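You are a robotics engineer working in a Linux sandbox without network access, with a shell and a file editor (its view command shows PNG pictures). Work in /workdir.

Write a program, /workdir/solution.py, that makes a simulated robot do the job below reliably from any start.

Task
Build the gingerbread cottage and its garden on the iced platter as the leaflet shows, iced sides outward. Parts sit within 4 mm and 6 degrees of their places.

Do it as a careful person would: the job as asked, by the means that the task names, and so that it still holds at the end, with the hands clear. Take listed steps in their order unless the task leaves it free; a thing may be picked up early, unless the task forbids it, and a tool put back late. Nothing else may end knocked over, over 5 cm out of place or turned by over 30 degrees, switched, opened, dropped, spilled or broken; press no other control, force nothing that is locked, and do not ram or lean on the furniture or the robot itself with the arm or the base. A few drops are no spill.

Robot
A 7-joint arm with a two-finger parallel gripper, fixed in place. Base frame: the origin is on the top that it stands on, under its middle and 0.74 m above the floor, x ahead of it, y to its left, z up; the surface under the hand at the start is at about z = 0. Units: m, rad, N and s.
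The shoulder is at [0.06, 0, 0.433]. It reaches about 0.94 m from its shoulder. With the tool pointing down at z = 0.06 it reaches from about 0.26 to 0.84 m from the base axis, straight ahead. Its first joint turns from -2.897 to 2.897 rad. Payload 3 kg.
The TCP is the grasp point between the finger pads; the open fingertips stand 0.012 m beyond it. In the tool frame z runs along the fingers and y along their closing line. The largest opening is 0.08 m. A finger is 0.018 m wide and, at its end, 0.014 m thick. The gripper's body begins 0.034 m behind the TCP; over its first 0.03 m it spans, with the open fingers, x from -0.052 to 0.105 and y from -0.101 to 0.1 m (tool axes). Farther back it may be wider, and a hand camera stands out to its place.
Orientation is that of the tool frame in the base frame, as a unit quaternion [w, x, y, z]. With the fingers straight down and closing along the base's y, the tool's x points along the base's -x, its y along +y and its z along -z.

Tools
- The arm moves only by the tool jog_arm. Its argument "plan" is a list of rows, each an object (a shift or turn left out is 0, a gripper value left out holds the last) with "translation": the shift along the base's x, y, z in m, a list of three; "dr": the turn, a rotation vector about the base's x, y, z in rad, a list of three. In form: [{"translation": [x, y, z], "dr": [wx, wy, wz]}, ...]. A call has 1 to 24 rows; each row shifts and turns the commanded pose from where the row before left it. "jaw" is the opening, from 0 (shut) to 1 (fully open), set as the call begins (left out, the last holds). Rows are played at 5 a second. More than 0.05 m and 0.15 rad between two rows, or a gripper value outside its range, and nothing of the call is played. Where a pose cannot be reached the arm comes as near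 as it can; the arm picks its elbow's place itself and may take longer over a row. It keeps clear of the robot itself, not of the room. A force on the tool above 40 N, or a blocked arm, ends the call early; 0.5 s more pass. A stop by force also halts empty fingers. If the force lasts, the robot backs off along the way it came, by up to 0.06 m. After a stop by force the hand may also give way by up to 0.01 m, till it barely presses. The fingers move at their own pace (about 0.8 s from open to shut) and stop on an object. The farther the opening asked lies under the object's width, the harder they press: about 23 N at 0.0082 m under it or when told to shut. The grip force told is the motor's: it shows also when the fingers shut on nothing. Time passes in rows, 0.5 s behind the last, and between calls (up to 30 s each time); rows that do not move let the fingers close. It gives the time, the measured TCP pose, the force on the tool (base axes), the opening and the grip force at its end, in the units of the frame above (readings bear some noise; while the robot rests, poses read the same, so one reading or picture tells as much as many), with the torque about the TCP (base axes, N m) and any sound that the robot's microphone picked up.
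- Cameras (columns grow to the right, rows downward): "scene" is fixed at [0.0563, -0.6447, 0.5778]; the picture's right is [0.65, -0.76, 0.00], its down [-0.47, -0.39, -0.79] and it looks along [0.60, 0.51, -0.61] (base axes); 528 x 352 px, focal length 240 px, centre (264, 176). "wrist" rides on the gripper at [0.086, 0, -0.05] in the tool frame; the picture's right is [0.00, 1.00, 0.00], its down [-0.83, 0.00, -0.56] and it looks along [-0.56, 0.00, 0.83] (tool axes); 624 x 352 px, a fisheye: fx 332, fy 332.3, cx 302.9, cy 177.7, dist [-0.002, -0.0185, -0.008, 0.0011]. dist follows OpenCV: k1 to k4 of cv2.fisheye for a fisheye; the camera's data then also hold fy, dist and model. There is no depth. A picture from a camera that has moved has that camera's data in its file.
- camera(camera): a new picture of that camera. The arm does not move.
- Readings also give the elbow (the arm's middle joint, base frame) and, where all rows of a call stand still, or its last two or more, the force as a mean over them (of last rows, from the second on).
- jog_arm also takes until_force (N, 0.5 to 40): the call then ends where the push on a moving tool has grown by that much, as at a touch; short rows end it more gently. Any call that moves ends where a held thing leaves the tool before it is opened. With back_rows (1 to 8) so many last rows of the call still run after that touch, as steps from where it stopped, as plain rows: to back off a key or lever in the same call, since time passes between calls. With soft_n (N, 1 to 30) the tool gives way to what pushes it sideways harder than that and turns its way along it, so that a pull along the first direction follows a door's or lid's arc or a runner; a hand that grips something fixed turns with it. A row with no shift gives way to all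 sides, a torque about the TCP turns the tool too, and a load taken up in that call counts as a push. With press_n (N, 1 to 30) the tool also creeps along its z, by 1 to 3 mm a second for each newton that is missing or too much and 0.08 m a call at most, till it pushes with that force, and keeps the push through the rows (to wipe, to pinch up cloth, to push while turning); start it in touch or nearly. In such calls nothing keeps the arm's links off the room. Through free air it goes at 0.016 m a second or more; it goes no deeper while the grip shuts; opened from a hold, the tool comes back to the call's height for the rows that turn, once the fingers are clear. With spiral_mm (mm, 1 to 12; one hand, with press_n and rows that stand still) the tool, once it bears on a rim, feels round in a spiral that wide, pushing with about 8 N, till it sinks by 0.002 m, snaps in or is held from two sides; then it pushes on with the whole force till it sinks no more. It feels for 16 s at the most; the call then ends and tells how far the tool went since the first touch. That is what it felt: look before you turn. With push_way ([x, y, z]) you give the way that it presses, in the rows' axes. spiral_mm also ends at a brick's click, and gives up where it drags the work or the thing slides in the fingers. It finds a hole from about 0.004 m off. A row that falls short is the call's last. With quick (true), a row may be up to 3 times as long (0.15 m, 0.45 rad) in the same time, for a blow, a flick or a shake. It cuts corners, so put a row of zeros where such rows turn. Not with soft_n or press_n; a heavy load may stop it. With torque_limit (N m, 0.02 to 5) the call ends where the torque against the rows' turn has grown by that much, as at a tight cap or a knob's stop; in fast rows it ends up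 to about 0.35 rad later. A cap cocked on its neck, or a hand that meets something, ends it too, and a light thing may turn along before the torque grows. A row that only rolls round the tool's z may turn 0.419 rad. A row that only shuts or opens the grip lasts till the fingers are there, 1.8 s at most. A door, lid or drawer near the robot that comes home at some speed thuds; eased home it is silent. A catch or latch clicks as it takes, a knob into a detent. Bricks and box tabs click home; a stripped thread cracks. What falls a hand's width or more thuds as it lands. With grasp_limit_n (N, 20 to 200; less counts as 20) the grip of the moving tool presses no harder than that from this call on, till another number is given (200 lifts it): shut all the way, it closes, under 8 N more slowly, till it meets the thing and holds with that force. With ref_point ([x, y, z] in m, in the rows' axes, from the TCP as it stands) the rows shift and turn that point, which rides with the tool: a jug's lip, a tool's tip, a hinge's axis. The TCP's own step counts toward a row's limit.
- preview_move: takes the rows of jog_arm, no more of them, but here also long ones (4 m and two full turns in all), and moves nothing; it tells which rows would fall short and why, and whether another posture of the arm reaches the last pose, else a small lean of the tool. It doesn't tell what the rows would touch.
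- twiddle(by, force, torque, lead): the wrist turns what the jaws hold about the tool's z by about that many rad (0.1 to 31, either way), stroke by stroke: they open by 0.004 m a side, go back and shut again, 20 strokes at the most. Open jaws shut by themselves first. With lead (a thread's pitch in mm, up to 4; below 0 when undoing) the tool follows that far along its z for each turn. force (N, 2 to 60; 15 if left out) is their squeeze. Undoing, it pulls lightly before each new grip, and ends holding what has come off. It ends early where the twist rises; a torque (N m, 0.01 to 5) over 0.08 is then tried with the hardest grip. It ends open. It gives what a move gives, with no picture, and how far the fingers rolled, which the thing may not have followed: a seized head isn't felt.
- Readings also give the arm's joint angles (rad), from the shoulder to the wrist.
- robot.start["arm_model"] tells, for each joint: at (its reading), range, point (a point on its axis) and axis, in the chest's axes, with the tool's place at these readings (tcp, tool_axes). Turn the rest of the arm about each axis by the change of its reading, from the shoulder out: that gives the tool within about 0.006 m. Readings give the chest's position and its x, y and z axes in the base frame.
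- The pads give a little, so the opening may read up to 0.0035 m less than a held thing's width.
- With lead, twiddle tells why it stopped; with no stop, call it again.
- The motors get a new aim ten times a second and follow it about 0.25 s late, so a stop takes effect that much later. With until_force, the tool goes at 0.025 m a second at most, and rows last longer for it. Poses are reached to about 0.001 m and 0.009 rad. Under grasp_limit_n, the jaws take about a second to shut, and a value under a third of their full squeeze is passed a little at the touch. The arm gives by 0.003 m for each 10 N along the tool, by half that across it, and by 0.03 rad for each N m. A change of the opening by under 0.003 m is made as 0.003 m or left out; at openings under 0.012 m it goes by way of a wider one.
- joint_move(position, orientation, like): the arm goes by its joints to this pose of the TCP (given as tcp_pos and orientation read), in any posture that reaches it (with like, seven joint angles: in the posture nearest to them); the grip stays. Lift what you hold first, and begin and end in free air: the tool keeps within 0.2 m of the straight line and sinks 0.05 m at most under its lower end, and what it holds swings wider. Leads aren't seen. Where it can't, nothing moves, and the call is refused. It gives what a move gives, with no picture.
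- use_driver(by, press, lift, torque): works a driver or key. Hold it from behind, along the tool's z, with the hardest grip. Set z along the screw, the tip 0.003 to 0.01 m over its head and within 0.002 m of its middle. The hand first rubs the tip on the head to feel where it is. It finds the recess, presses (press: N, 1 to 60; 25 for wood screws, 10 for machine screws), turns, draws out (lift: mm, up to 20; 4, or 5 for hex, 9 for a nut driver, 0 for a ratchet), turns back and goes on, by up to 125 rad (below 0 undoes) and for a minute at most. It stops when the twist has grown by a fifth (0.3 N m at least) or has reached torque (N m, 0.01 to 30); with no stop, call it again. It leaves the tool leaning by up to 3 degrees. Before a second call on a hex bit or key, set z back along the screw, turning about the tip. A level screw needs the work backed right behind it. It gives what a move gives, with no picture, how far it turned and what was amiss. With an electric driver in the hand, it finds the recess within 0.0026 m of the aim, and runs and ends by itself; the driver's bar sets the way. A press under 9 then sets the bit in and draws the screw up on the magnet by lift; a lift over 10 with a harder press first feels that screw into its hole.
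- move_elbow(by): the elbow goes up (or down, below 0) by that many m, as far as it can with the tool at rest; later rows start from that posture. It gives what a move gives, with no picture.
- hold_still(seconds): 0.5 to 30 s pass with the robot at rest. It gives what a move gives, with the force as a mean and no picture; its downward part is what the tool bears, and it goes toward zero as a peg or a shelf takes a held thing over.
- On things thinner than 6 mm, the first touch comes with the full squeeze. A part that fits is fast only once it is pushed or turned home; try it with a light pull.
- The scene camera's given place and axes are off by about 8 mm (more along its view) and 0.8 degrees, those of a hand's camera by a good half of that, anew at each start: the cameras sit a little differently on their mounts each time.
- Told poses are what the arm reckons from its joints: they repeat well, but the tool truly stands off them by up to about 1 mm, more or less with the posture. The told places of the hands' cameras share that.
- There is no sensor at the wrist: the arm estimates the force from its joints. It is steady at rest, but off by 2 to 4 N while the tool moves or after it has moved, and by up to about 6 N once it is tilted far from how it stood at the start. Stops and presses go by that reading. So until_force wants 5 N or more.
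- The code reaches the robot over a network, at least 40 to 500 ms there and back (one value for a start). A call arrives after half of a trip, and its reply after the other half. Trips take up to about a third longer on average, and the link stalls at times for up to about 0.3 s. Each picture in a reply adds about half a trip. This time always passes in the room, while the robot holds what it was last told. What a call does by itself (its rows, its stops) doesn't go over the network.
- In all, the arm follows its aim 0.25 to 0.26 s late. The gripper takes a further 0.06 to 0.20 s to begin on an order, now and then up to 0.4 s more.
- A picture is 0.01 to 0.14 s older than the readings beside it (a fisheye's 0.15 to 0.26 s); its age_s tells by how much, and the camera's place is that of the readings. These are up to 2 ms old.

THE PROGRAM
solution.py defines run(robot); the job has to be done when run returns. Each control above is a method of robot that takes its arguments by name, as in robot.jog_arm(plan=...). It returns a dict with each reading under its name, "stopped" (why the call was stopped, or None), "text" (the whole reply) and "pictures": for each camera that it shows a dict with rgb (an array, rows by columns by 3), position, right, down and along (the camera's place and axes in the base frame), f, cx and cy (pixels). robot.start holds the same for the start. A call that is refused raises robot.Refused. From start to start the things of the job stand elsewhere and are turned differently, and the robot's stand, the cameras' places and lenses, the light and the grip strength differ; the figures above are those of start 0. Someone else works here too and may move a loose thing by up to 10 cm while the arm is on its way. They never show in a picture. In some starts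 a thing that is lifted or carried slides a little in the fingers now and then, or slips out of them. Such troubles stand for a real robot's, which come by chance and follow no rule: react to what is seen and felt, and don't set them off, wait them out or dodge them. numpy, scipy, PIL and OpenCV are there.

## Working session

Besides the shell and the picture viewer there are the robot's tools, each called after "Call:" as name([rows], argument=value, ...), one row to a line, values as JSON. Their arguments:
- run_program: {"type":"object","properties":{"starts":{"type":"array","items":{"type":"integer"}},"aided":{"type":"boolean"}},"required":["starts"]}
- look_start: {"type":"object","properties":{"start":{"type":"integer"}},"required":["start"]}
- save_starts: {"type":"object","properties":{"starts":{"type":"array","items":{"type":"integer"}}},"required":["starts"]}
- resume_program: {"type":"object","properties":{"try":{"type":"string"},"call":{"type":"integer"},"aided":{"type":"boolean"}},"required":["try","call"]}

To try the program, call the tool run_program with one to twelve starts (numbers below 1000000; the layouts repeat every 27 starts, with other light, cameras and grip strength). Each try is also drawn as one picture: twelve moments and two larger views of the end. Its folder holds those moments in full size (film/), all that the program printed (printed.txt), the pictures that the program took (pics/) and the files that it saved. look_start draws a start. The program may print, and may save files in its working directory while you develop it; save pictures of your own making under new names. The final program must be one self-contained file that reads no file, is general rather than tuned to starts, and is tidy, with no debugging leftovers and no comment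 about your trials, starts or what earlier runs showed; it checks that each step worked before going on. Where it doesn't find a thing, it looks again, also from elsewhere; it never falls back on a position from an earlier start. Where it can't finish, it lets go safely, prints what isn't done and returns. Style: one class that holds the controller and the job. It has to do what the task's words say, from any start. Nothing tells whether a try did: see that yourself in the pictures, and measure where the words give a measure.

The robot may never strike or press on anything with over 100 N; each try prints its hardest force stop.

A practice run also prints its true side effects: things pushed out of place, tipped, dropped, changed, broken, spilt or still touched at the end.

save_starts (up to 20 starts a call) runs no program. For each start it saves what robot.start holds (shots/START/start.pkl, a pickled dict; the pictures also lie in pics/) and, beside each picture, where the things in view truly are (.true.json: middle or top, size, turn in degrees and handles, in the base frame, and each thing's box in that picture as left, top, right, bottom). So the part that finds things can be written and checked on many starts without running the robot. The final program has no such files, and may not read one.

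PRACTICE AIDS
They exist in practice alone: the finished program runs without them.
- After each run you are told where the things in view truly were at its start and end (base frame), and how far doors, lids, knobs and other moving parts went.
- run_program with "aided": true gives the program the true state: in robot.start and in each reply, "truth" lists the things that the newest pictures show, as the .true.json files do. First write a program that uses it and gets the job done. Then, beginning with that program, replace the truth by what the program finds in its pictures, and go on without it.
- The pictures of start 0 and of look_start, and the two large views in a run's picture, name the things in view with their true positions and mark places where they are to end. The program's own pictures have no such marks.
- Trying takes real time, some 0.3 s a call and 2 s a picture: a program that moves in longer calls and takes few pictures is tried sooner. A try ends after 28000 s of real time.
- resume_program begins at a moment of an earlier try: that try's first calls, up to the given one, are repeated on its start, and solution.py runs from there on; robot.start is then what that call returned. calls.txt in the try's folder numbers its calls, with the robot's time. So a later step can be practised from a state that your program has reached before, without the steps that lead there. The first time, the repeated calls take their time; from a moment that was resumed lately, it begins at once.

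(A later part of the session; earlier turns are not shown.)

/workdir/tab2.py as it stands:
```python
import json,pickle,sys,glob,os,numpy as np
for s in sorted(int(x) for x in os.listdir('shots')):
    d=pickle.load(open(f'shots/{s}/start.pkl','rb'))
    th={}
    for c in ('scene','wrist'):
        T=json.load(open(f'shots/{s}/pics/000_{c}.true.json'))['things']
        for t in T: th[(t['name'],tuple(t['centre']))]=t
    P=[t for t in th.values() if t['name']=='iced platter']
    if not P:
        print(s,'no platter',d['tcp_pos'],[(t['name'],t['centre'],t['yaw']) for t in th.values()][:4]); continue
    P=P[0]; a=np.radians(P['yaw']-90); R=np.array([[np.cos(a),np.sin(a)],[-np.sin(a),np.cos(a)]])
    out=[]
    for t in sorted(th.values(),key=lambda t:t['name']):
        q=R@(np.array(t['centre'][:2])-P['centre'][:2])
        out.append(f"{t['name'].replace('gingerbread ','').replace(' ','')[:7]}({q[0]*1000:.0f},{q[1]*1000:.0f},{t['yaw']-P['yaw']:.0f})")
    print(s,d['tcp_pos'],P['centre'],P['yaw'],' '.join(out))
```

```bash
cd /workdir; sed -i "s/t\['centre'\],t\['yaw'\]) for/t['centre'],t.get('yaw')) for/; s/{t\['yaw'\]-P/{t.get('yaw',0)-P/" tab2.py; python3 tab2.py | tail -n +11; cat shots/10/pics/000_wrist.true.json
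```

```text
10 no platter [0.1529, 0.4487, 0.3105] [('gingerbread door gable', [0.515, -0.05, 0.071], 90.0), ('gingerbread heart gable', [0.435, -0.05, 0.071], 90.0), ('gingerbread wall', [0.52, 0.485, 0.045], 90.0), ('gingerbread wall', [0.6, 0.485, 0.045], 90.0)]
11 [0.4755, 0.0972, 0.2969] [0.52, 0.185, 0.025] 90.0 archedt(-85,315,0) forkedt(-85,210,0) cottage(-276,47,2) doorgab(-5,-285,0) fence(160,210,0) fence(160,315,0) heartga(-85,-285,0) roof(80,-285,0) roof(160,-285,0) wall(0,250,0) wall(80,250,0) greenpa(40,0,0) icedpla(0,0,0) pinkflo(80,360,0) striped(165,0,89) yellowf(0,360,0)
12 [0.4668, 0.1317, 0.357] [0.498, -0.096, 0.025] 45.0 archedt(-85,315,0) forkedt(-85,211,0) cottage(-272,45,0) doorgab(-5,-285,0) fence(160,211,0) fence(160,315,0) heartga(-85,-284,0) roof(80,-285,0) roof(160,-284,0) wall(0,250,0) wall(80,251,0) greenpa(40,1,0) icedpla(0,0,0) pinkflo(81,361,0) striped(165,1,89) yellowf(0,361,0)
13 no platter [0.2757, 0.4803, 0.3208] [('gingerbread door gable', [0.515, -0.1, 0.071], 90.0), ('gingerbread heart gable', [0.435, -0.1, 0.071], 90.0), ('gingerbread wall', [0.52, 0.435, 0.045], 90.0), ('gingerbread wall', [0.6, 0.435, 0.045], 90.0)]
14 no platter [0.4734, -0.1053, 0.3316] [('gingerbread door gable', [0.515, -0.05, 0.071], 90.0), ('gingerbread heart gable', [0.435, -0.05, 0.071], 90.0), ('gingerbread wall', [0.52, 0.485, 0.045], 90.0), ('gingerbread wall', [0.6, 0.485, 0.045], 90.0)]
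15 [0.5181, 0.2116, 0.3589] [0.52, 0.185, 0.025] 90.0 archedt(-85,315,0) forkedt(-85,210,0) cottage(-249,128,-3) doorgab(-5,-285,0) fence(160,210,0) fence(160,315,0) heartga(-85,-285,0) roof(80,-285,0) roof(160,-285,0) wall(0,250,0) wall(80,250,0) greenpa(40,0,0) icedpla(0,0,0) pinkflo(80,360,0) striped(165,0,89) yellowf(0,360,0)
16 [0.4694, -0.1205, 0.2879] [0.52, 0.185, 0.025] 90.0 archedt(-85,315,0) forkedt(-85,210,0) doorgab(-5,-285,0) fence(160,210,0) fence(160,315,0) heartga(-85,-285,0) roof(80,-285,0) roof(160,-285,0) wall(0,250,0) wall(80,250,0) greenpa(40,0,0) icedpla(0,0,0) pinkflo(80,360,0) striped(165,0,89) yellowf(0,360,0)
17 [0.471, 0.1163, 0.3315] [0.52, 0.235, 0.025] 90.0 archedt(-85,315,0) forkedt(-85,210,0) cottage(-249,-2,-3) doorgab(-5,-285,0) fence(160,210,0) fence(160,315,0) heartga(-85,-285,0) roof(80,-285,0) roof(160,-285,0) wall(0,250,0) wall(80,250,0) greenpa(40,0,0) icedpla(0,0,0) pinkflo(80,360,0) striped(165,0,89) yellowf(0,360,0)
18 no platter [0.2275, 0.5102, 0.2564] [('gingerbread door gable', [0.515, -0.05, 0.071], 90.0), ('gingerbread heart gable', [0.435, -0.05, 0.071], 90.0), ('gingerbread wall', [0.52, 0.485, 0.045], 90.0), ('gingerbread wall', [0.6, 0.485, 0.045], 90.0)]
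19 [0.526, -0.1647, 0.277] [0.52, 0.185, 0.025] 90.0 archedt(-85,315,0) forkedt(-85,210,0) cottage(-254,-73,-1) doorgab(-5,-285,0) fence(160,210,0) fence(160,315,0) heartga(-85,-285,0) roof(80,-285,0) roof(160,-285,0) wall(0,250,0) wall(80,250,0) greenpa(40,0,0) icedpla(0,0,0) pinkflo(80,360,0) striped(165,0,89) yellowf(0,360,0)
20 [0.4852, 0.0103, 0.2725] [0.52, 0.185, 0.025] 90.0 archedt(-85,315,0) forkedt(-85,210,0) cottage(-280,33,2) doorgab(-5,-285,0) fence(160,210,0) fence(160,315,0) heartga(-85,-285,0) roof(80,-285,0) roof(160,-285,0) wall(0,250,0) wall(80,250,0) greenpa(40,0,0) icedpla(0,0,0) pinkflo(80,360,0) striped(165,0,89) yellowf(0,360,0)
21 no platter [0.162, 0.4326, 0.2773] [('gingerbread door gable', [0.515, -0.1, 0.071], 90.0), ('gingerbread heart gable', [0.435, -0.1, 0.071], 90.0), ('gingerbread wall', [0.52, 0.435, 0.045], 90.0), ('gingerbread wall', [0.6, 0.435, 0.045], 90.0)]
22 [0.3392, 0.2945, 0.3001] [0.47, 0.235, 0.025] 90.0 archedt(-85,315,0) forkedt(-85,210,0) cottage(-248,14,2) doorgab(-5,-285,0) fence(160,210,0) fence(160,315,0) heartga(-85,-285,0) roof(80,-285,0) roof(160,-285,0) wall(0,250,0) wall(80,250,0) greenpa(40,0,0) icedpla(0,0,0) pinkflo(80,360,0) striped(165,0,89) yellowf(0,360,0)
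23 [0.4851, 0.0112, 0.3089] [0.47, 0.235, 0.025] 90.0 archedt(-85,315,0) forkedt(-85,210,0) cottage(-248,20,3) doorgab(-5,-285,0) fence(160,210,0) fence(160,315,0) heartga(-85,-285,0) roof(80,-285,0) roof(160,-285,0) wall(0,250,0) wall(80,250,0) greenpa(40,0,0) icedpla(0,0,0) pinkflo(80,360,0) striped(165,0,89) yellowf(0,360,0)
24 no platter [0.245, 0.4479, 0.2634] [('gingerbread door gable', [0.515, -0.05, 0.071], 90.0), ('gingerbread heart gable', [0.435, -0.05, 0.071], 90.0), ('gingerbread wall', [0.52, 0.485, 0.045], 90.0), ('gingerbread wall', [0.6, 0.485, 0.045], 90.0)]
25 [0.4996, -0.1042, 0.2796] [0.52, 0.235, 0.025] 90.0 archedt(-85,315,0) forkedt(-85,210,0) doorgab(-5,-285,0) fence(160,210,0) fence(160,315,0) heartga(-85,-285,0) roof(80,-285,0) roof(160,-285,0) wall(0,250,0) wall(80,250,0) greenpa(40,0,0) icedpla(0,0,0) pinkflo(80,360,0) striped(165,0,89) yellowf(0,360,0)
26 [0.3189, 0.3712, 0.2626] [0.52, 0.185, 0.025] 90.0 archedt(-85,315,0) forkedt(-85,210,0) cottage(-276,42,-1) doorgab(-5,-285,0) fence(160,210,0) fence(160,315,0) heartga(-85,-285,0) roof(80,-285,0) roof(160,-285,0) wall(0,250,0) wall(80,250,0) greenpa(40,0,0) icedpla(0,0,0) striped(165,0,89) yellowf(0,360,0) yellowt(-478,160,-90)
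27 no platter [0.1497, 0.4774, 0.2714] [('gingerbread door gable', [0.515, -0.05, 0.071], 90.0), ('gingerbread heart gable', [0.435, -0.05, 0.071], 90.0), ('gingerbread wall', [0.52, 0.485, 0.045], 90.0), ('gingerbread wall', [0.6, 0.485, 0.045], 90.0)]
28 no platter [0.1073, 0.5248, 0.3419] [('gingerbread door gable', [0.415, 0.05, 0.071], 90.0), ('gingerbread heart gable', [0.335, 0.05, 0.071], 90.0), ('gingerbread wall', [0.42, 0.585, 0.045], 90.0), ('gingerbread wall', [0.5, 0.585, 0.045], 90.0)]
29 [0.4283, 0.2278, 0.3334] [0.52, 0.185, 0.025] 90.0 archedt(-85,315,0) forkedt(-85,210,0) cottage(-268,-35,3) doorgab(-5,-285,0) fence(160,210,0) fence(160,315,0) heartga(-85,-285,0) roof(80,-285,0) roof(160,-285,0) wall(0,250,0) wall(80,250,0) greenpa(40,0,0) icedpla(0,0,0) pinkflo(80,360,0) striped(165,0,89) yellowf(0,360,0)
30 [0.485, -0.0164, 0.3168] [0.52, 0.185, 0.025] 90.0 archedt(-85,315,0) forkedt(-85,210,0) cottage(-243,66,0) doorgab(-5,-285,0) fence(160,210,0) fence(160,315,0) heartga(-85,-285,0) roof(80,-285,0) roof(160,-285,0) wall(0,250,0) wall(80,250,0) greenpa(40,0,0) icedpla(0,0,0) pinkflo(80,360,0) striped(165,0,89) yellowf(0,360,0)
31 [0.3885, -0.2908, 0.2674] [0.498, -0.096, 0.025] 45.0 archedt(-85,315,0) forkedt(-85,211,0) cottage(-263,30,0) doorgab(-5,-285,0) fence(160,211,0) fence(160,315,0) heartga(-85,-284,0) roof(80,-285,0) roof(160,-284,0) wall(0,250,0) wall(80,251,0) greenpa(40,1,0) icedpla(0,0,0) pinkflo(81,361,0) striped(165,1,89) yellowf(0,361,0)
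32 [0.5095, 0.232, 0.3] [0.498, -0.096, 0.025] 45.0 archedt(-85,315,0) forkedt(-85,211,0) cottage(-248,37,2) doorgab(-5,-285,0) fence(160,211,0) fence(160,315,0) heartga(-85,-284,0) roof(80,-285,0) roof(160,-284,0) wall(0,250,0) wall(80,251,0) icedpla(0,0,0) pinkflo(81,361,0) striped(165,1,89) yellowf(0,361,0) yellowt(-478,161,-45)
33 no platter [0.5096, 0.2317, 0.3402] [('gingerbread door gable', [0.293, -0.294, 0.071], 45.0), ('gingerbread heart gable', [0.237, -0.237, 0.071], 45.0), ('gingerbread wall', [0.675, 0.081, 0.045], 45.0), ('gingerbread wall', [0.732, 0.025, 0.045], 45.0)]
34 [0.2627, 0.4242, 0.2609] [0.42, 0.335, 0.025] 90.0 archedt(-85,315,0) forkedt(-85,210,0) cottage(-275,66,-3) doorgab(-5,-285,0) fence(160,210,0) fence(160,315,0) heartga(-85,-285,0) roof(80,-285,0) roof(160,-285,0) wall(0,250,0) wall(80,250,0) greenpa(40,0,0) icedpla(0,0,0) pinkflo(80,360,0) striped(165,0,89) yellowf(0,360,0)
35 [0.315, 0.3563, 0.2978] [0.52, 0.185, 0.025] 90.0 archedt(-85,315,0) forkedt(-85,210,0) cottage(-267,10,-4) doorgab(-5,-285,0) fence(160,210,0) fence(160,315,0) heartga(-85,-285,0) roof(80,-285,0) roof(160,-285,0) wall(0,250,0) wall(80,250,0) greenpa(40,0,0) icedpla(0,0,0) striped(165,0,89) yellowf(0,360,0) yellowt(-478,160,-90)
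36 [0.475, 0.0962, 0.3062] [0.47, 0.285, 0.025] 90.0 archedt(-85,315,0) forkedt(-85,210,0) cottage(-245,-62,1) doorgab(-5,-285,0) fence(160,210,0) fence(160,315,0) heartga(-85,-285,0) roof(80,-285,0) roof(160,-285,0) wall(0,250,0) wall(80,250,0) greenpa(40,0,0) icedpla(0,0,0) pinkflo(80,360,0) striped(165,0,89) yellowf(0,360,0)
37 [0.4321, 0.3384, 0.3538] [0.52, 0.235, 0.025] 90.0 archedt(-85,315,0) forkedt(-85,210,0) cottage(-259,-13,-1) doorgab(-5,-285,0) fence(160,210,0) fence(160,315,0) heartga(-85,-285,0) roof(80,-285,0) roof(160,-285,0) wall(0,250,0) wall(80,250,0) greenpa(40,0,0) icedpla(0,0,0) pinkflo(80,360,0) striped(165,0,89) yellowf(0,360,0)
38 [0.4004, 0.2736, 0.2748] [0.52, 0.185, 0.025] 90.0 archedt(-85,315,0) forkedt(-85,210,0) cottage(-276,47,2) doorgab(-5,-285,0) fence(160,210,0) fence(160,315,0) heartga(-85,-285,0) roof(80,-285,0) roof(160,-285,0) wall(0,250,0) wall(80,250,0) greenpa(40,0,0) icedpla(0,0,0) pinkflo(80,360,0) striped(165,0,89) yellowf(0,360,0)
39 no platter [0.3057, -0.4161, 0.3051] [('gingerbread door gable', [0.293, -0.294, 0.071], 45.0), ('gingerbread heart gable', [0.237, -0.237, 0.071], 45.0), ('gingerbread wall', [0.675, 0.081, 0.045], 45.0), ('gingerbread wall', [0.732, 0.025, 0.045], 45.0)]
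{"time_s": 0.0, "things": [{"name": "gingerbread door gable", "centre": [0.515, -0.05, 0.071], "size": [0.141, 0.008, 0.118], "yaw": 90.0, "tilt": 0, "foot_top_z": [0.012, 0.13], "box": [32, 286, 67, 318]}, {"name": "gingerbread heart gable", "centre": [0.435, -0.05, 0.071], "size": [0.141, 0.008, 0.118], "yaw": 90.0, "tilt": 0, "foot_top_z": [0.012, 0.13]}, {"name": "gingerbread wall", "centre": [0.52, 0.485, 0.045], "size": [0.116, 0.008, 0.066], "yaw": 90.0, "tilt": 0, "foot_top_z": [0.012, 0.078], "box": [287, 289, 364, 322]}, {"name": "gingerbread wall", "centre": [0.6, 0.485, 0.045], "size": [0.116, 0.008, 0.066], "yaw": 90.0, "tilt": 0, "foot_top_z": [0.012, 0.078], "box": [289, 321, 357, 344]}, {"name": "gingerbread roof", "centre": [0.6, -0.05, 0.053], "size": [0.12, 0.008, 0.081], "yaw": 90.0, "tilt": 0, "foot_top_z": [0.012, 0.093], "box": [41, 289, 100, 329]}, {"name": "gingerbread roof", "centre": [0.68, -0.05, 0.053], "size": [0.12, 0.008, 0.081], "yaw": 90.0, "tilt": 0, "foot_top_z": [0.012, 0.093], "box": [56, 304, 112, 347]}, {"name": "striped candy stick", "centre": [0.685, 0.235, 0.027], "size": [0.012, 0.012, 0.12], "yaw": 179.0, "tilt": 90, "foot_top_z": [0.021, 0.033], "box": [172, 329, 228, 340]}, {"name": "forked gingerbread tree", "centre": [0.435, 0.445, 0.056], "size": [0.056, 0.008, 0.087], "yaw": 90.0, "tilt": 0, "foot_top_z": [0.012, 0.099], "box": [278, 256, 319, 303]}, {"name": "arched gingerbread tree", "centre": [0.435, 0.55, 0.056], "size": [0.056, 0.008, 0.087], "yaw": 90.0, "tilt": 0, "foot_top_z": [0.012, 0.099], "box": [353, 254, 396, 302]}, {"name": "gingerbread fence", "centre": [0.68, 0.445, 0.031], "size": [0.06, 0.008, 0.038], "yaw": 90.0, "tilt": 0, "foot_top_z": [0.012, 0.05], "box": [285, 333, 315, 350]}, {"name": "gingerbread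 fence", "centre": [0.68, 0.55, 0.031], "size": [0.06, 0.008, 0.038], "yaw": 90.0, "tilt": 0, "foot_top_z": [0.012, 0.05], "box": [338, 331, 368, 349]}, {"name": "yellow flower lollipop", "centre": [0.52, 0.595, 0.046], "size": [0.026, 0.008, 0.068], "yaw": 90.0, "tilt": 0, "foot_top_z": [0.012, 0.08], "box": [384, 295, 402, 320]}, {"name": "pink flower lollipop", "centre": [0.6, 0.595, 0.046], "size": [0.026, 0.008, 0.068], "yaw": 90.0, "tilt": 0, "foot_top_z": [0.012, 0.08], "box": [376, 315, 393, 343]}, {"name": "yellow t-shirt", "centre": [0.042, 0.395, 0.032], "corners": [[-0.05, 0.421, 0.002], [0.038, 0.306, 0.002], [0.131, 0.343, 0.019], [0.04, 0.509, 0.004]], "top_z": 0.112, "own_corners": [[0.103, 0.398, 0.002], [0.049, 0.392, 0.001], [0.008, 0.496, 0.001], [0.092, 0.317, 0.001]], "lies_open": 0.19, "neck": [-0.041, 0.404, 0.003], "box": [136, -124, 375, 58]}, {"name": "gingerbread cottage leaflet", "centre": [0.261, 0.221, 0.133], "size": [0.42, 0.193, 0.265], "yaw": 89.0, "tilt": 0, "foot_top_z": [0.0, 0.265], "box": [-53, 69, 289, 326]}, {"name": "folded green t-shirt", "centre": [0.055, 0.72, 0.031], "size": [0.189, 0.229, 0.021], "yaw": -89.0, "tilt": 0, "foot_top_z": [0.021, 0.042], "box": [421, -124, 638, 119]}]}
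```

```bash
mkdir -p /workdir/dev; cd /workdir; cat > dev/base.py <<'E'
import numpy as np, cv2, pickle, time
from scipy.spatial.transform import Rotation as Rot
def q2R(q): return Rot.from_quat([q[1],q[2],q[3],q[0]]).as_matrix()
def R2q(R):
    q=Rot.from_matrix(R).as_quat(); return [q[3],q[0],q[1],q[2]]
def Rz(a): return Rot.from_rotvec([0,0,a]).as_matrix()
def Ry(a): return Rot.from_rotvec([0,a,0]).as_matrix()
def Rx(a): return Rot.from_rotvec([a,0,0]).as_matrix()
DOWN=np.diag([-1.,1,-1])
CAMP=np.array([0.086,0,-0.05])
rad=np.radians
class Arm:
    def __init__(s,robot):
        s.r=robot; s.last=robot.start
        s.p=np.array(s.last['tcp_pos']); s.R=q2R(s.last['orientation']); s.shots=[]
    def go(s,p,R=None,step=0.04,rstep=0.13,via=None,**kw):
        p=np.array(p,float); R=s.R if R is None else R
        d=p-s.p; w=Rot.from_matrix(R@s.R.T).as_rotvec()
        n=int(max(1,np.ceil(np.linalg.norm(d)/step),np.ceil(np.linalg.norm(w)/rstep)))
        rows=[{'translation':list(d/n),'dr':list(w/n)}]*n
        while rows:
            s.last=s.r.jog_arm(plan=rows[:24],**kw); rows=rows[24:]
            if s.last['stopped']: print('STOP',s.last['text']); break
        s.p=p; s.R=R
        return s.last
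    def snap(s,name,cam='wrist'):
        r=s.r.camera(camera=cam); s.shots.append((name,r)); 
        return r
    def dump(s,fn='shots.pkl'):
        pickle.dump(s.shots,open(fn,'wb'))
E
cat > dev/e1.py <<'E'
def run(robot):
    a=Arm(robot)
    r=a.go([0.5,0.22,0.33],DOWN)
    print(r.keys(), r['text'], list(r.get('pictures',{}).keys()))
    a.go([0.5,0.22,0.33],Rz(rad(90))@DOWN)
    print(a.last['text'])
    a.go([0.5,0.22,0.33],Rz(rad(179))@DOWN)
    print(a.last['text'])
    R=Ry(rad(25))@Rz(rad(180))@DOWN
    a.go([0.46,0.22,0.25],R); r=a.snap('leaf0'); print(r['text'])
    for y in (0.10,0.18,0.26,0.34):
        for p in ([0.33,y,0.235],[0.385,y,0.15]):
            a.go(p,R); robot.hold_still(seconds=0.5); a.snap('leaf')
    a.dump()
E
cat dev/base.py dev/e1.py > solution.py
```

```text
(no output)
```

Call:
run_program(starts=[0], aided=true)

```text
start 0: the program ran to its end; ended at 38 s after 29 calls; force stops 0; side effects: none; picture: runs/004_start0/film.png
truly, at the start (base frame, m): gingerbread door gable middle [0.515, -0.05, 0.071], turned 90.0 degrees; gingerbread heart gable middle [0.435, -0.05, 0.071], turned 90.0 degrees; gingerbread wall middle [0.52, 0.485, 0.045], turned 90.0 degrees; gingerbread wall middle [0.6, 0.485, 0.045], turned 90.0 degrees; gingerbread roof middle [0.6, -0.05, 0.053], turned 90.0 degrees; gingerbread roof middle [0.68, -0.05, 0.053], turned 90.0 degrees; striped candy stick middle [0.685, 0.235, 0.027], turned 179.0 degrees; forked gingerbread tree middle [0.435, 0.445, 0.056], turned 90.0 degrees; arched gingerbread tree middle [0.435, 0.55, 0.056], turned 90.0 degrees; gingerbread fence middle [0.68, 0.445, 0.031], turned 90.0 degrees; gingerbread fence middle [0.68, 0.55, 0.031], turned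 90.0 degrees; yellow flower lollipop middle [0.52, 0.595, 0.046], turned 90.0 degrees; pink flower lollipop middle [0.6, 0.595, 0.046], turned 90.0 degrees; gingerbread cottage leaflet middle [0.251, 0.218, 0.133], turned 85.0 degrees; iced platter middle [0.52, 0.235, 0.025], turned 90.0 degrees; green pastry board middle [0.56, 0.235, 0.014], turned 90.0 degrees
truly, at the end (base frame, m): gingerbread door gable middle [0.515, -0.05, 0.071], turned 90.0 degrees; gingerbread heart gable middle [0.435, -0.05, 0.071], turned 90.0 degrees; gingerbread wall middle [0.52, 0.485, 0.045], turned 90.0 degrees; gingerbread wall middle [0.6, 0.485, 0.045], turned 90.0 degrees; gingerbread roof middle [0.6, -0.05, 0.053], turned 90.0 degrees; gingerbread roof middle [0.68, -0.05, 0.053], turned 90.0 degrees; striped candy stick middle [0.685, 0.235, 0.027], turned 179.0 degrees; forked gingerbread tree middle [0.435, 0.445, 0.056], turned 90.0 degrees; arched gingerbread tree middle [0.435, 0.55, 0.056], turned 90.0 degrees; gingerbread fence middle [0.68, 0.445, 0.031], turned 90.0 degrees; gingerbread fence middle [0.68, 0.55, 0.031], turned 90.0 degrees; gingerbread cottage leaflet middle [0.251, 0.218, 0.133], turned 85.0 degrees; iced platter middle [0.52, 0.235, 0.025], turned 90.0 degrees; green pastry board middle [0.56, 0.235, 0.014], turned 90.0 degrees; yellow t-shirt middle [0.042, 0.395, 0.032], its own corners (two of the hem, then the upper outer ends) [[0.103, 0.398, 0.002], [0.049, 0.392, 0.001], [0.008, 0.496, 0.001], [0.092, 0.317, 0.001]], the middle of its top edge [-0.041, 0.404, 0.003], 19% lying open
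dict_keys(['stopped', 'text', 't', 'tcp_pos', 'orientation', 'wrist_force', 'wrist_torque', 'opening', 'gripper_force', 'joint angles', 'elbow', "joints allow a turn about the tool's z of", 'chest position', 'chest axes', 'truth', 'pictures']) t: 2.2
tcp_pos: [0.5, 0.2202, 0.3303]
orientation: [0.001, -0.001, 1.0, 0.0]
wrist_force: [-1.0, -1.3, 0.2]
wrist_torque: [0.1, -0.15, 0.08]
opening: 0.0799
gripper_force: 0.1
joint angles: [0.579, -0.026, -0.115, 2.384, -0.005, 0.784, 0.466]
elbow: [0.1271, 0.032, 0.7509]
joints allow a turn about the tool's z of: [1.571, -4.014]
chest position: [-0.0, 0.0001, 0.4329]
chest axes: [[1.0, 0.0, 0.0], [0.0, 1.0, 0.0], [0.0, 0.0, 1.0]] []
t: 6.3
tcp_pos: [0.5, 0.2202, 0.3299]
orientation: [-0.001, -0.707, 0.707, 0.0]
wrist_force: [0.6, 0.3, 0.6]
wrist_torque: [-0.05, 0.04, -0.04]
opening: 0.0799
gripper_force: 0.0
joint angles: [0.576, -0.024, -0.112, 2.382, -0.005, 0.785, -1.103]
elbow: [0.1271, 0.033, 0.7511]
joints allow a turn about the tool's z of: [3.142, -2.443]
chest position: [-0.0, 0.0001, 0.4329]
chest axes: [[1.0, 0.0, 0.0], [0.0, 1.0, 0.0], [0.0, 0.0, 1.0]]
t: 9.5
tcp_pos: [0.5005, 0.2199, 0.3299]
orientation: [0.001, 1.0, -0.009, 0.002]
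wrist_force: [-0.4, -0.9, -0.3]
wrist_torque: [0.04, -0.08, 0.08]
opening: 0.0799
gripper_force: 0.0
joint angles: [0.572, -0.024, -0.11, 2.384, -0.009, 0.78, -2.655]
elbow: [0.1271, 0.033, 0.7511]
joints allow a turn about the tool's z of: [4.712, -0.873]
chest position: [-0.0, 0.0001, 0.4329]
chest axes: [[1.0, 0.0, 0.0], [0.0, 1.0, 0.0], [0.0, 0.0, 1.0]]
taken
```

```bash
cd /workdir; ls runs/004_start0 runs/004_start0/*/; cat runs/004_start0/calls.txt | cut -c1-200 | head -12; python3 - <<'E'
import pickle,cv2,numpy as np
S=pickle.load(open('/workdir/runs/004_start0/shots.pkl','rb'))
print(S[0][1].keys())
ims=[r['pictures']['wrist']['rgb'][::-1,::-1] for n,r in S]
cv2.imwrite('/workdir/v.png',np.vstack([np.hstack(ims[i*3:i*3+3]) for i in range(3)])[:,:,::-1])
E
```

```text
runs/004_start0:
calls.txt
film
film.png
pics
printed.txt
shots.pkl
solution.py

runs/004_start0/film/:
00_0s.png
01_6s.png
02_6s.png
03_12s.png
04_18s.png
05_18s.png
06_23s.png
07_23s.png
08_29s.png
09_36s.png
10_36s.png
11_38s.png

runs/004_start0/pics/:
000_scene.json
000_scene.png
000_wrist.json
000_wrist.png
006_wrist.json
006_wrist.png
010_wrist.json
010_wrist.png
014_wrist.json
014_wrist.png
017_wrist.json
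017_wrist.png
021_wrist.json
021_wrist.png
024_wrist.json
024_wrist.png
028_wrist.json
028_wrist.png
031_wrist.json
031_wrist.png
035_wrist.json
035_wrist.png
1 2.2 s jog_arm
2 6.3 s jog_arm
3 9.5 s jog_arm
4 11.2 s jog_arm
5 11.6 s camera
6 13.5 s jog_arm
7 14.8 s hold_still
8 15.0 s camera
9 16.5 s jog_arm
10 17.8 s hold_still
11 18.1 s camera
12 19.8 s jog_arm
dict_keys(['stopped', 'text', 'taken', 'truth', 'pictures'])
```

View /workdir/v.png

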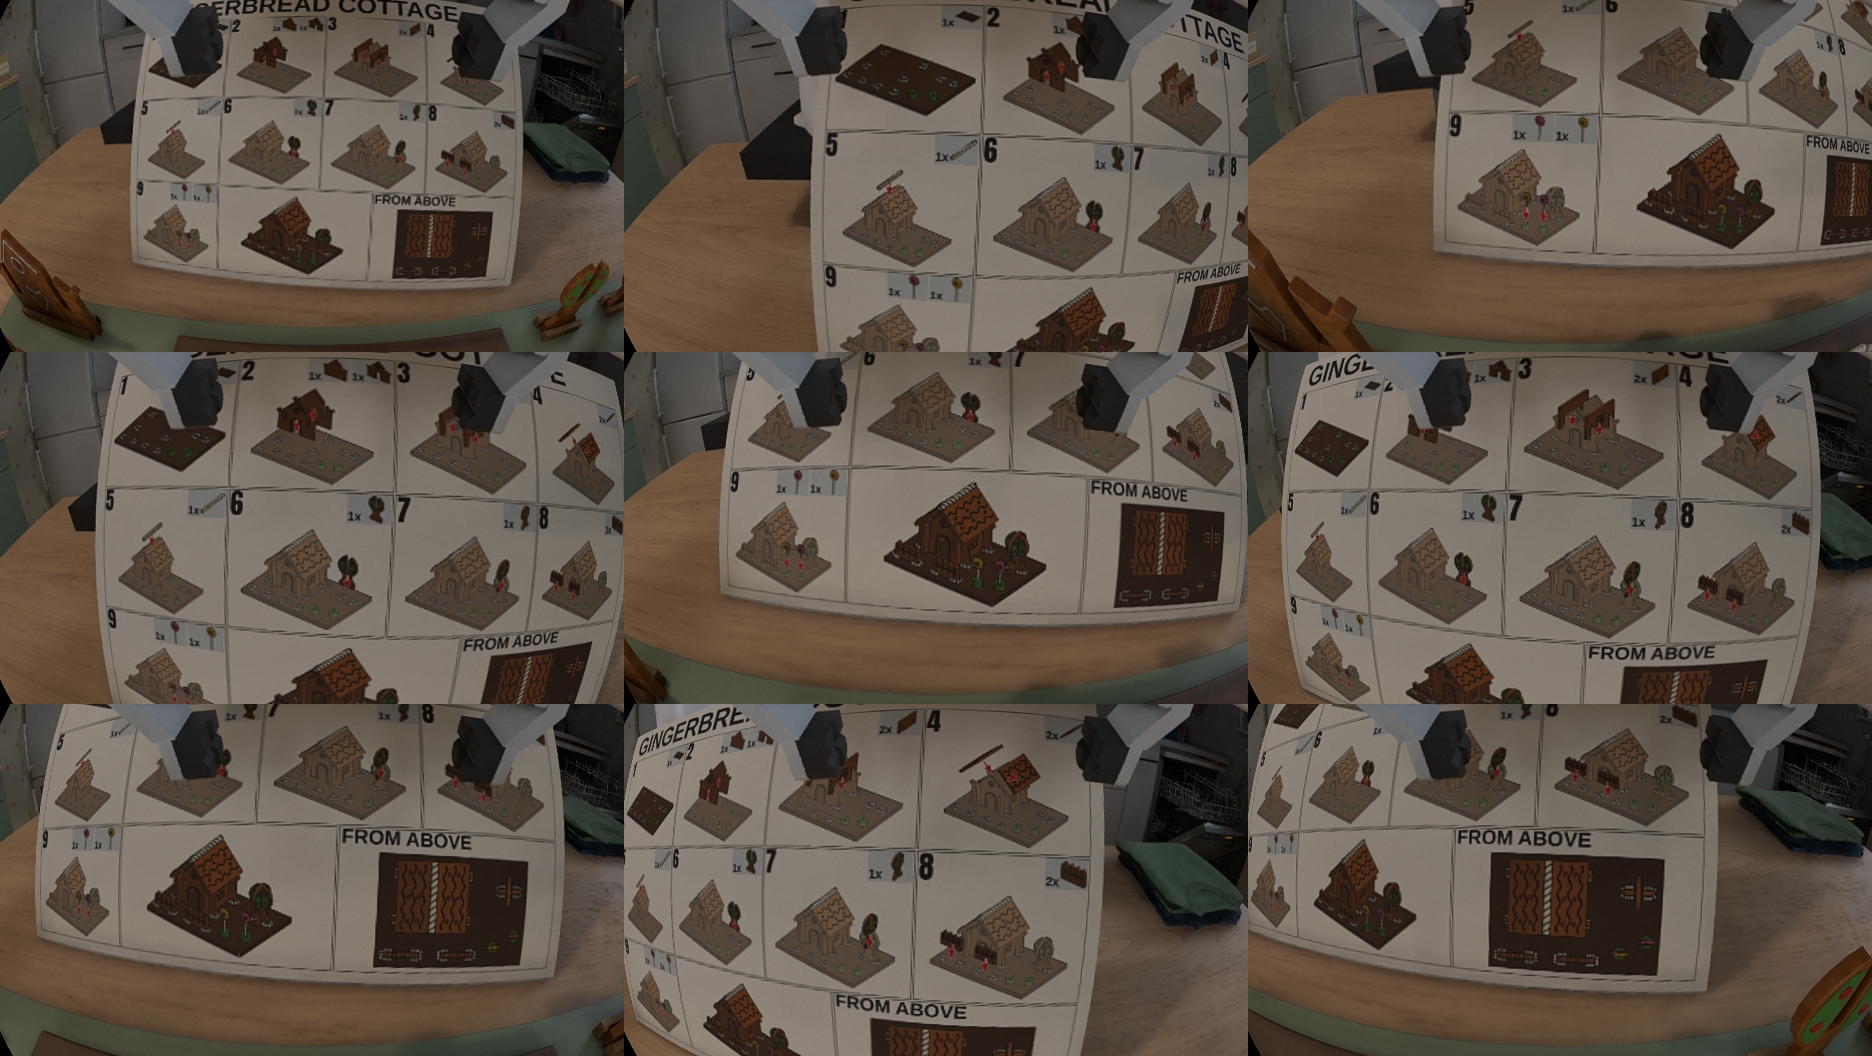

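View /workdir/runs/004_start0/film.png

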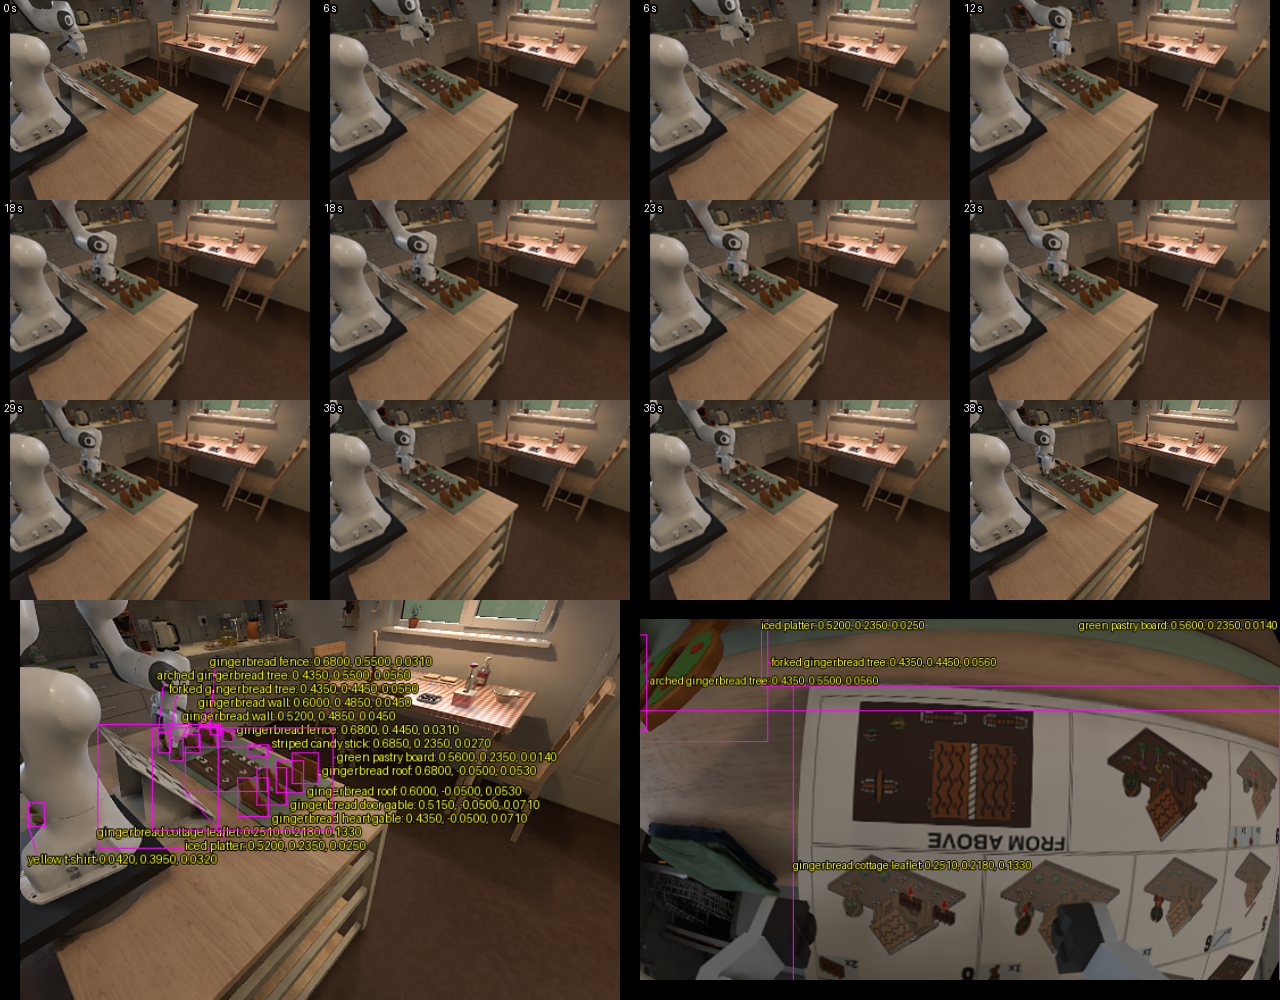

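```bash
cd /workdir; python3 - <<'E'
import pickle,cv2,numpy as np
S=pickle.load(open('/workdir/runs/004_start0/shots.pkl','rb'))
ims=[r['pictures']['wrist']['rgb'][::-1,::-1] for n,r in S]
def crop(i,x0,y0,w=200,h=160,k=3):
    c=ims[i][y0:y0+h,x0:x0+w].astype(np.float32); c=np.pad(c,((0,h-c.shape[0]),(0,w-c.shape[1]),(0,0)))
    c=255*(np.clip(c/170,0,1))**0.7
    return cv2.resize(c,None,fx=k,fy=k,interpolation=cv2.INTER_CUBIC)
C=[crop(3,215,0),crop(5,240,0),crop(7,290,0),crop(3,220,135),crop(5,240,135),crop(7,290,140),crop(2,180,105),crop(4,240,110),crop(8,230,130)]
cv2.imwrite('/workdir/v.png',np.vstack([np.hstack(C[i*3:i*3+3]) for i in range(3)])[:,:,::-1])
E
```

```text
[ WARN:0@0.099] global loadsave.cpp:1063 imwrite_ Unsupported depth image for selected encoder is fallbacked to CV_8U.
```

View /workdir/v.png

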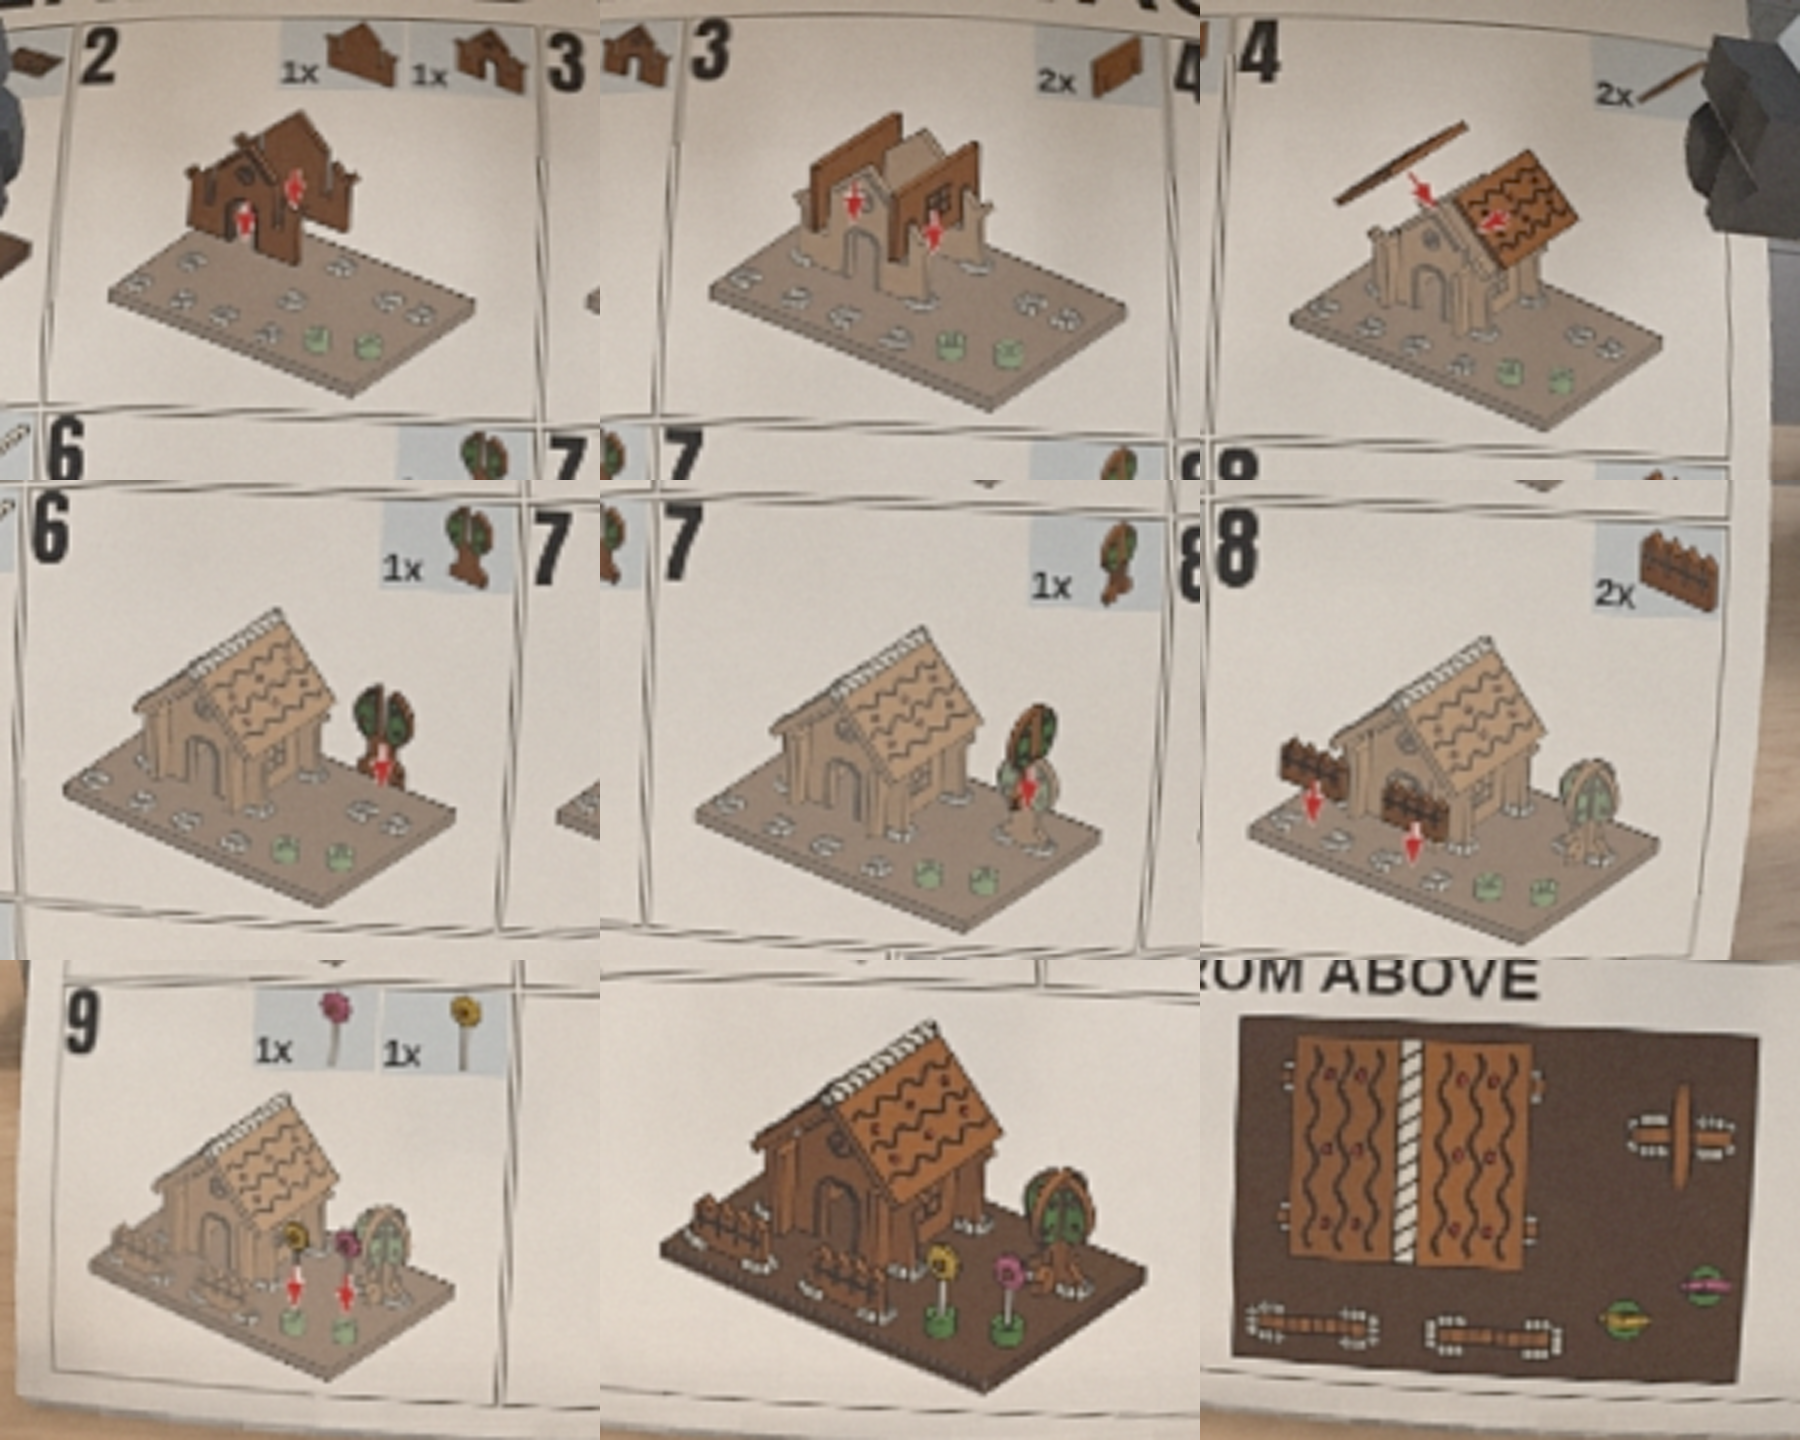

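```bash
cd /workdir; cat >> dev/base.py <<'E'
# camera axes in the tool frame (columns: right, down, along)
_a=np.arctan2(0.5629,0.8265)
CAMR=np.array([[0,1,0],[-np.cos(_a),0,-np.sin(_a)],[-np.sin(_a),0,np.cos(_a)]]).T
def look_pose(target,dist,az,el):
    """camera looks toward azimuth az (deg), el deg off the vertical"""
    R=Rz(rad(az))@Ry(_a-rad(el))@DOWN
    al=R@CAMR[:,2]
    return np.array(target)-dist*al-R@CAMP,R
class Board:
    def __init__(s,truth):
        T=truth if isinstance(truth,list) else truth['things']
        g=[t for t in T if t['name']=='gingerbread door gable'][0]
        s.yaw=g['yaw']-90; s.R=Rz(rad(s.yaw))
        s.o=np.array([g['centre'][0],g['centre'][1],0])-s.R@[-0.005,-0.285,0]
    def P(s,p): return s.o+s.R@(np.array(p)/1000)
def go_yaw(a,p,R,az):
    """move with an explicit azimuth so the wrist never wraps"""
    while abs(az-a.az)>100:
        d=np.sign(az-a.az)*90; a.go(a.p,Rz(rad(d))@a.R); a.az+=d
    a.go(p,R); a.az=az
E
cat > dev/e2.py <<'E'
def run(robot):
    a=Arm(robot); a.az=0; B=Board(robot.start['truth'])
    a.go(B.P([20,0,330]),DOWN)
    def view(name,t,d,az,el,up=True):
        p,R=look_pose(B.P(t),d,az+B.yaw,el)
        if up:
            a.go([a.p[0],a.p[1],max(a.p[2],0.2)])
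            go_yaw(a,[p[0],p[1],max(p[2],0.2)],R,az+B.yaw)
        go_yaw(a,p,R,az+B.yaw)
        m=robot.hold_still(seconds=0.5)
        print(name,np.round(p,3),np.round(np.array(m['tcp_pos'])-p,4),m['joint angles'])
        r=a.snap(name); r['read']={k:m[k] for k in('tcp_pos','orientation','joint angles')}
    for az in (0,90,180):
        view('plat',[0,0,22],0.26,az,20)
        view('plat',[30,-60,22],0.15,az,20,False)
        view('plat',[30,70,22],0.15,az,20,False)
    view('plat',[80,-60,22],0.14,180,55)
    view('plat',[60,70,22],0.14,180,55,False)
    view('stick',[165,0,27],0.14,180,34)
    view('stick',[165,0,27],0.15,90,50)
    view('stick',[165,0,27],0.15,0,45)
    view('heart',[-85,-285,80],0.19,0,55)
    view('heart',[-85,-285,80],0.19,45,50)
    view('door',[-5,-285,80],0.2,0,35)
    view('door',[-5,-285,80],0.2,90,45)
    view('door',[-5,-285,80],0.2,135,45)
    view('door',[-5,-285,80],0.2,180,45)
    view('heart',[-85,-285,80],0.2,180,35)
    view('roof',[160,-285,55],0.17,180,55)
    view('roof',[160,-285,55],0.17,90,45)
    view('wall',[0,250,45],0.19,90,45)
    view('wall',[0,250,45],0.19,60,45)
    view('wall',[80,250,45],0.19,120,45)
    view('tree',[-85,260,55],0.19,120,45)
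    view('tree',[-85,260,55],0.2,170,40)
    view('tree',[-85,260,55],0.18,20,45)
    view('wall',[0,250,45],0.19,0,35)
    view('fence',[160,230,30],0.17,60,50)
    view('fence',[160,210,30],0.16,120,50)
    view('lolli',[40,350,50],0.2,60,50)
    a.dump()
E
cat dev/base.py dev/e2.py > solution.py
```

```text
(no output)
```

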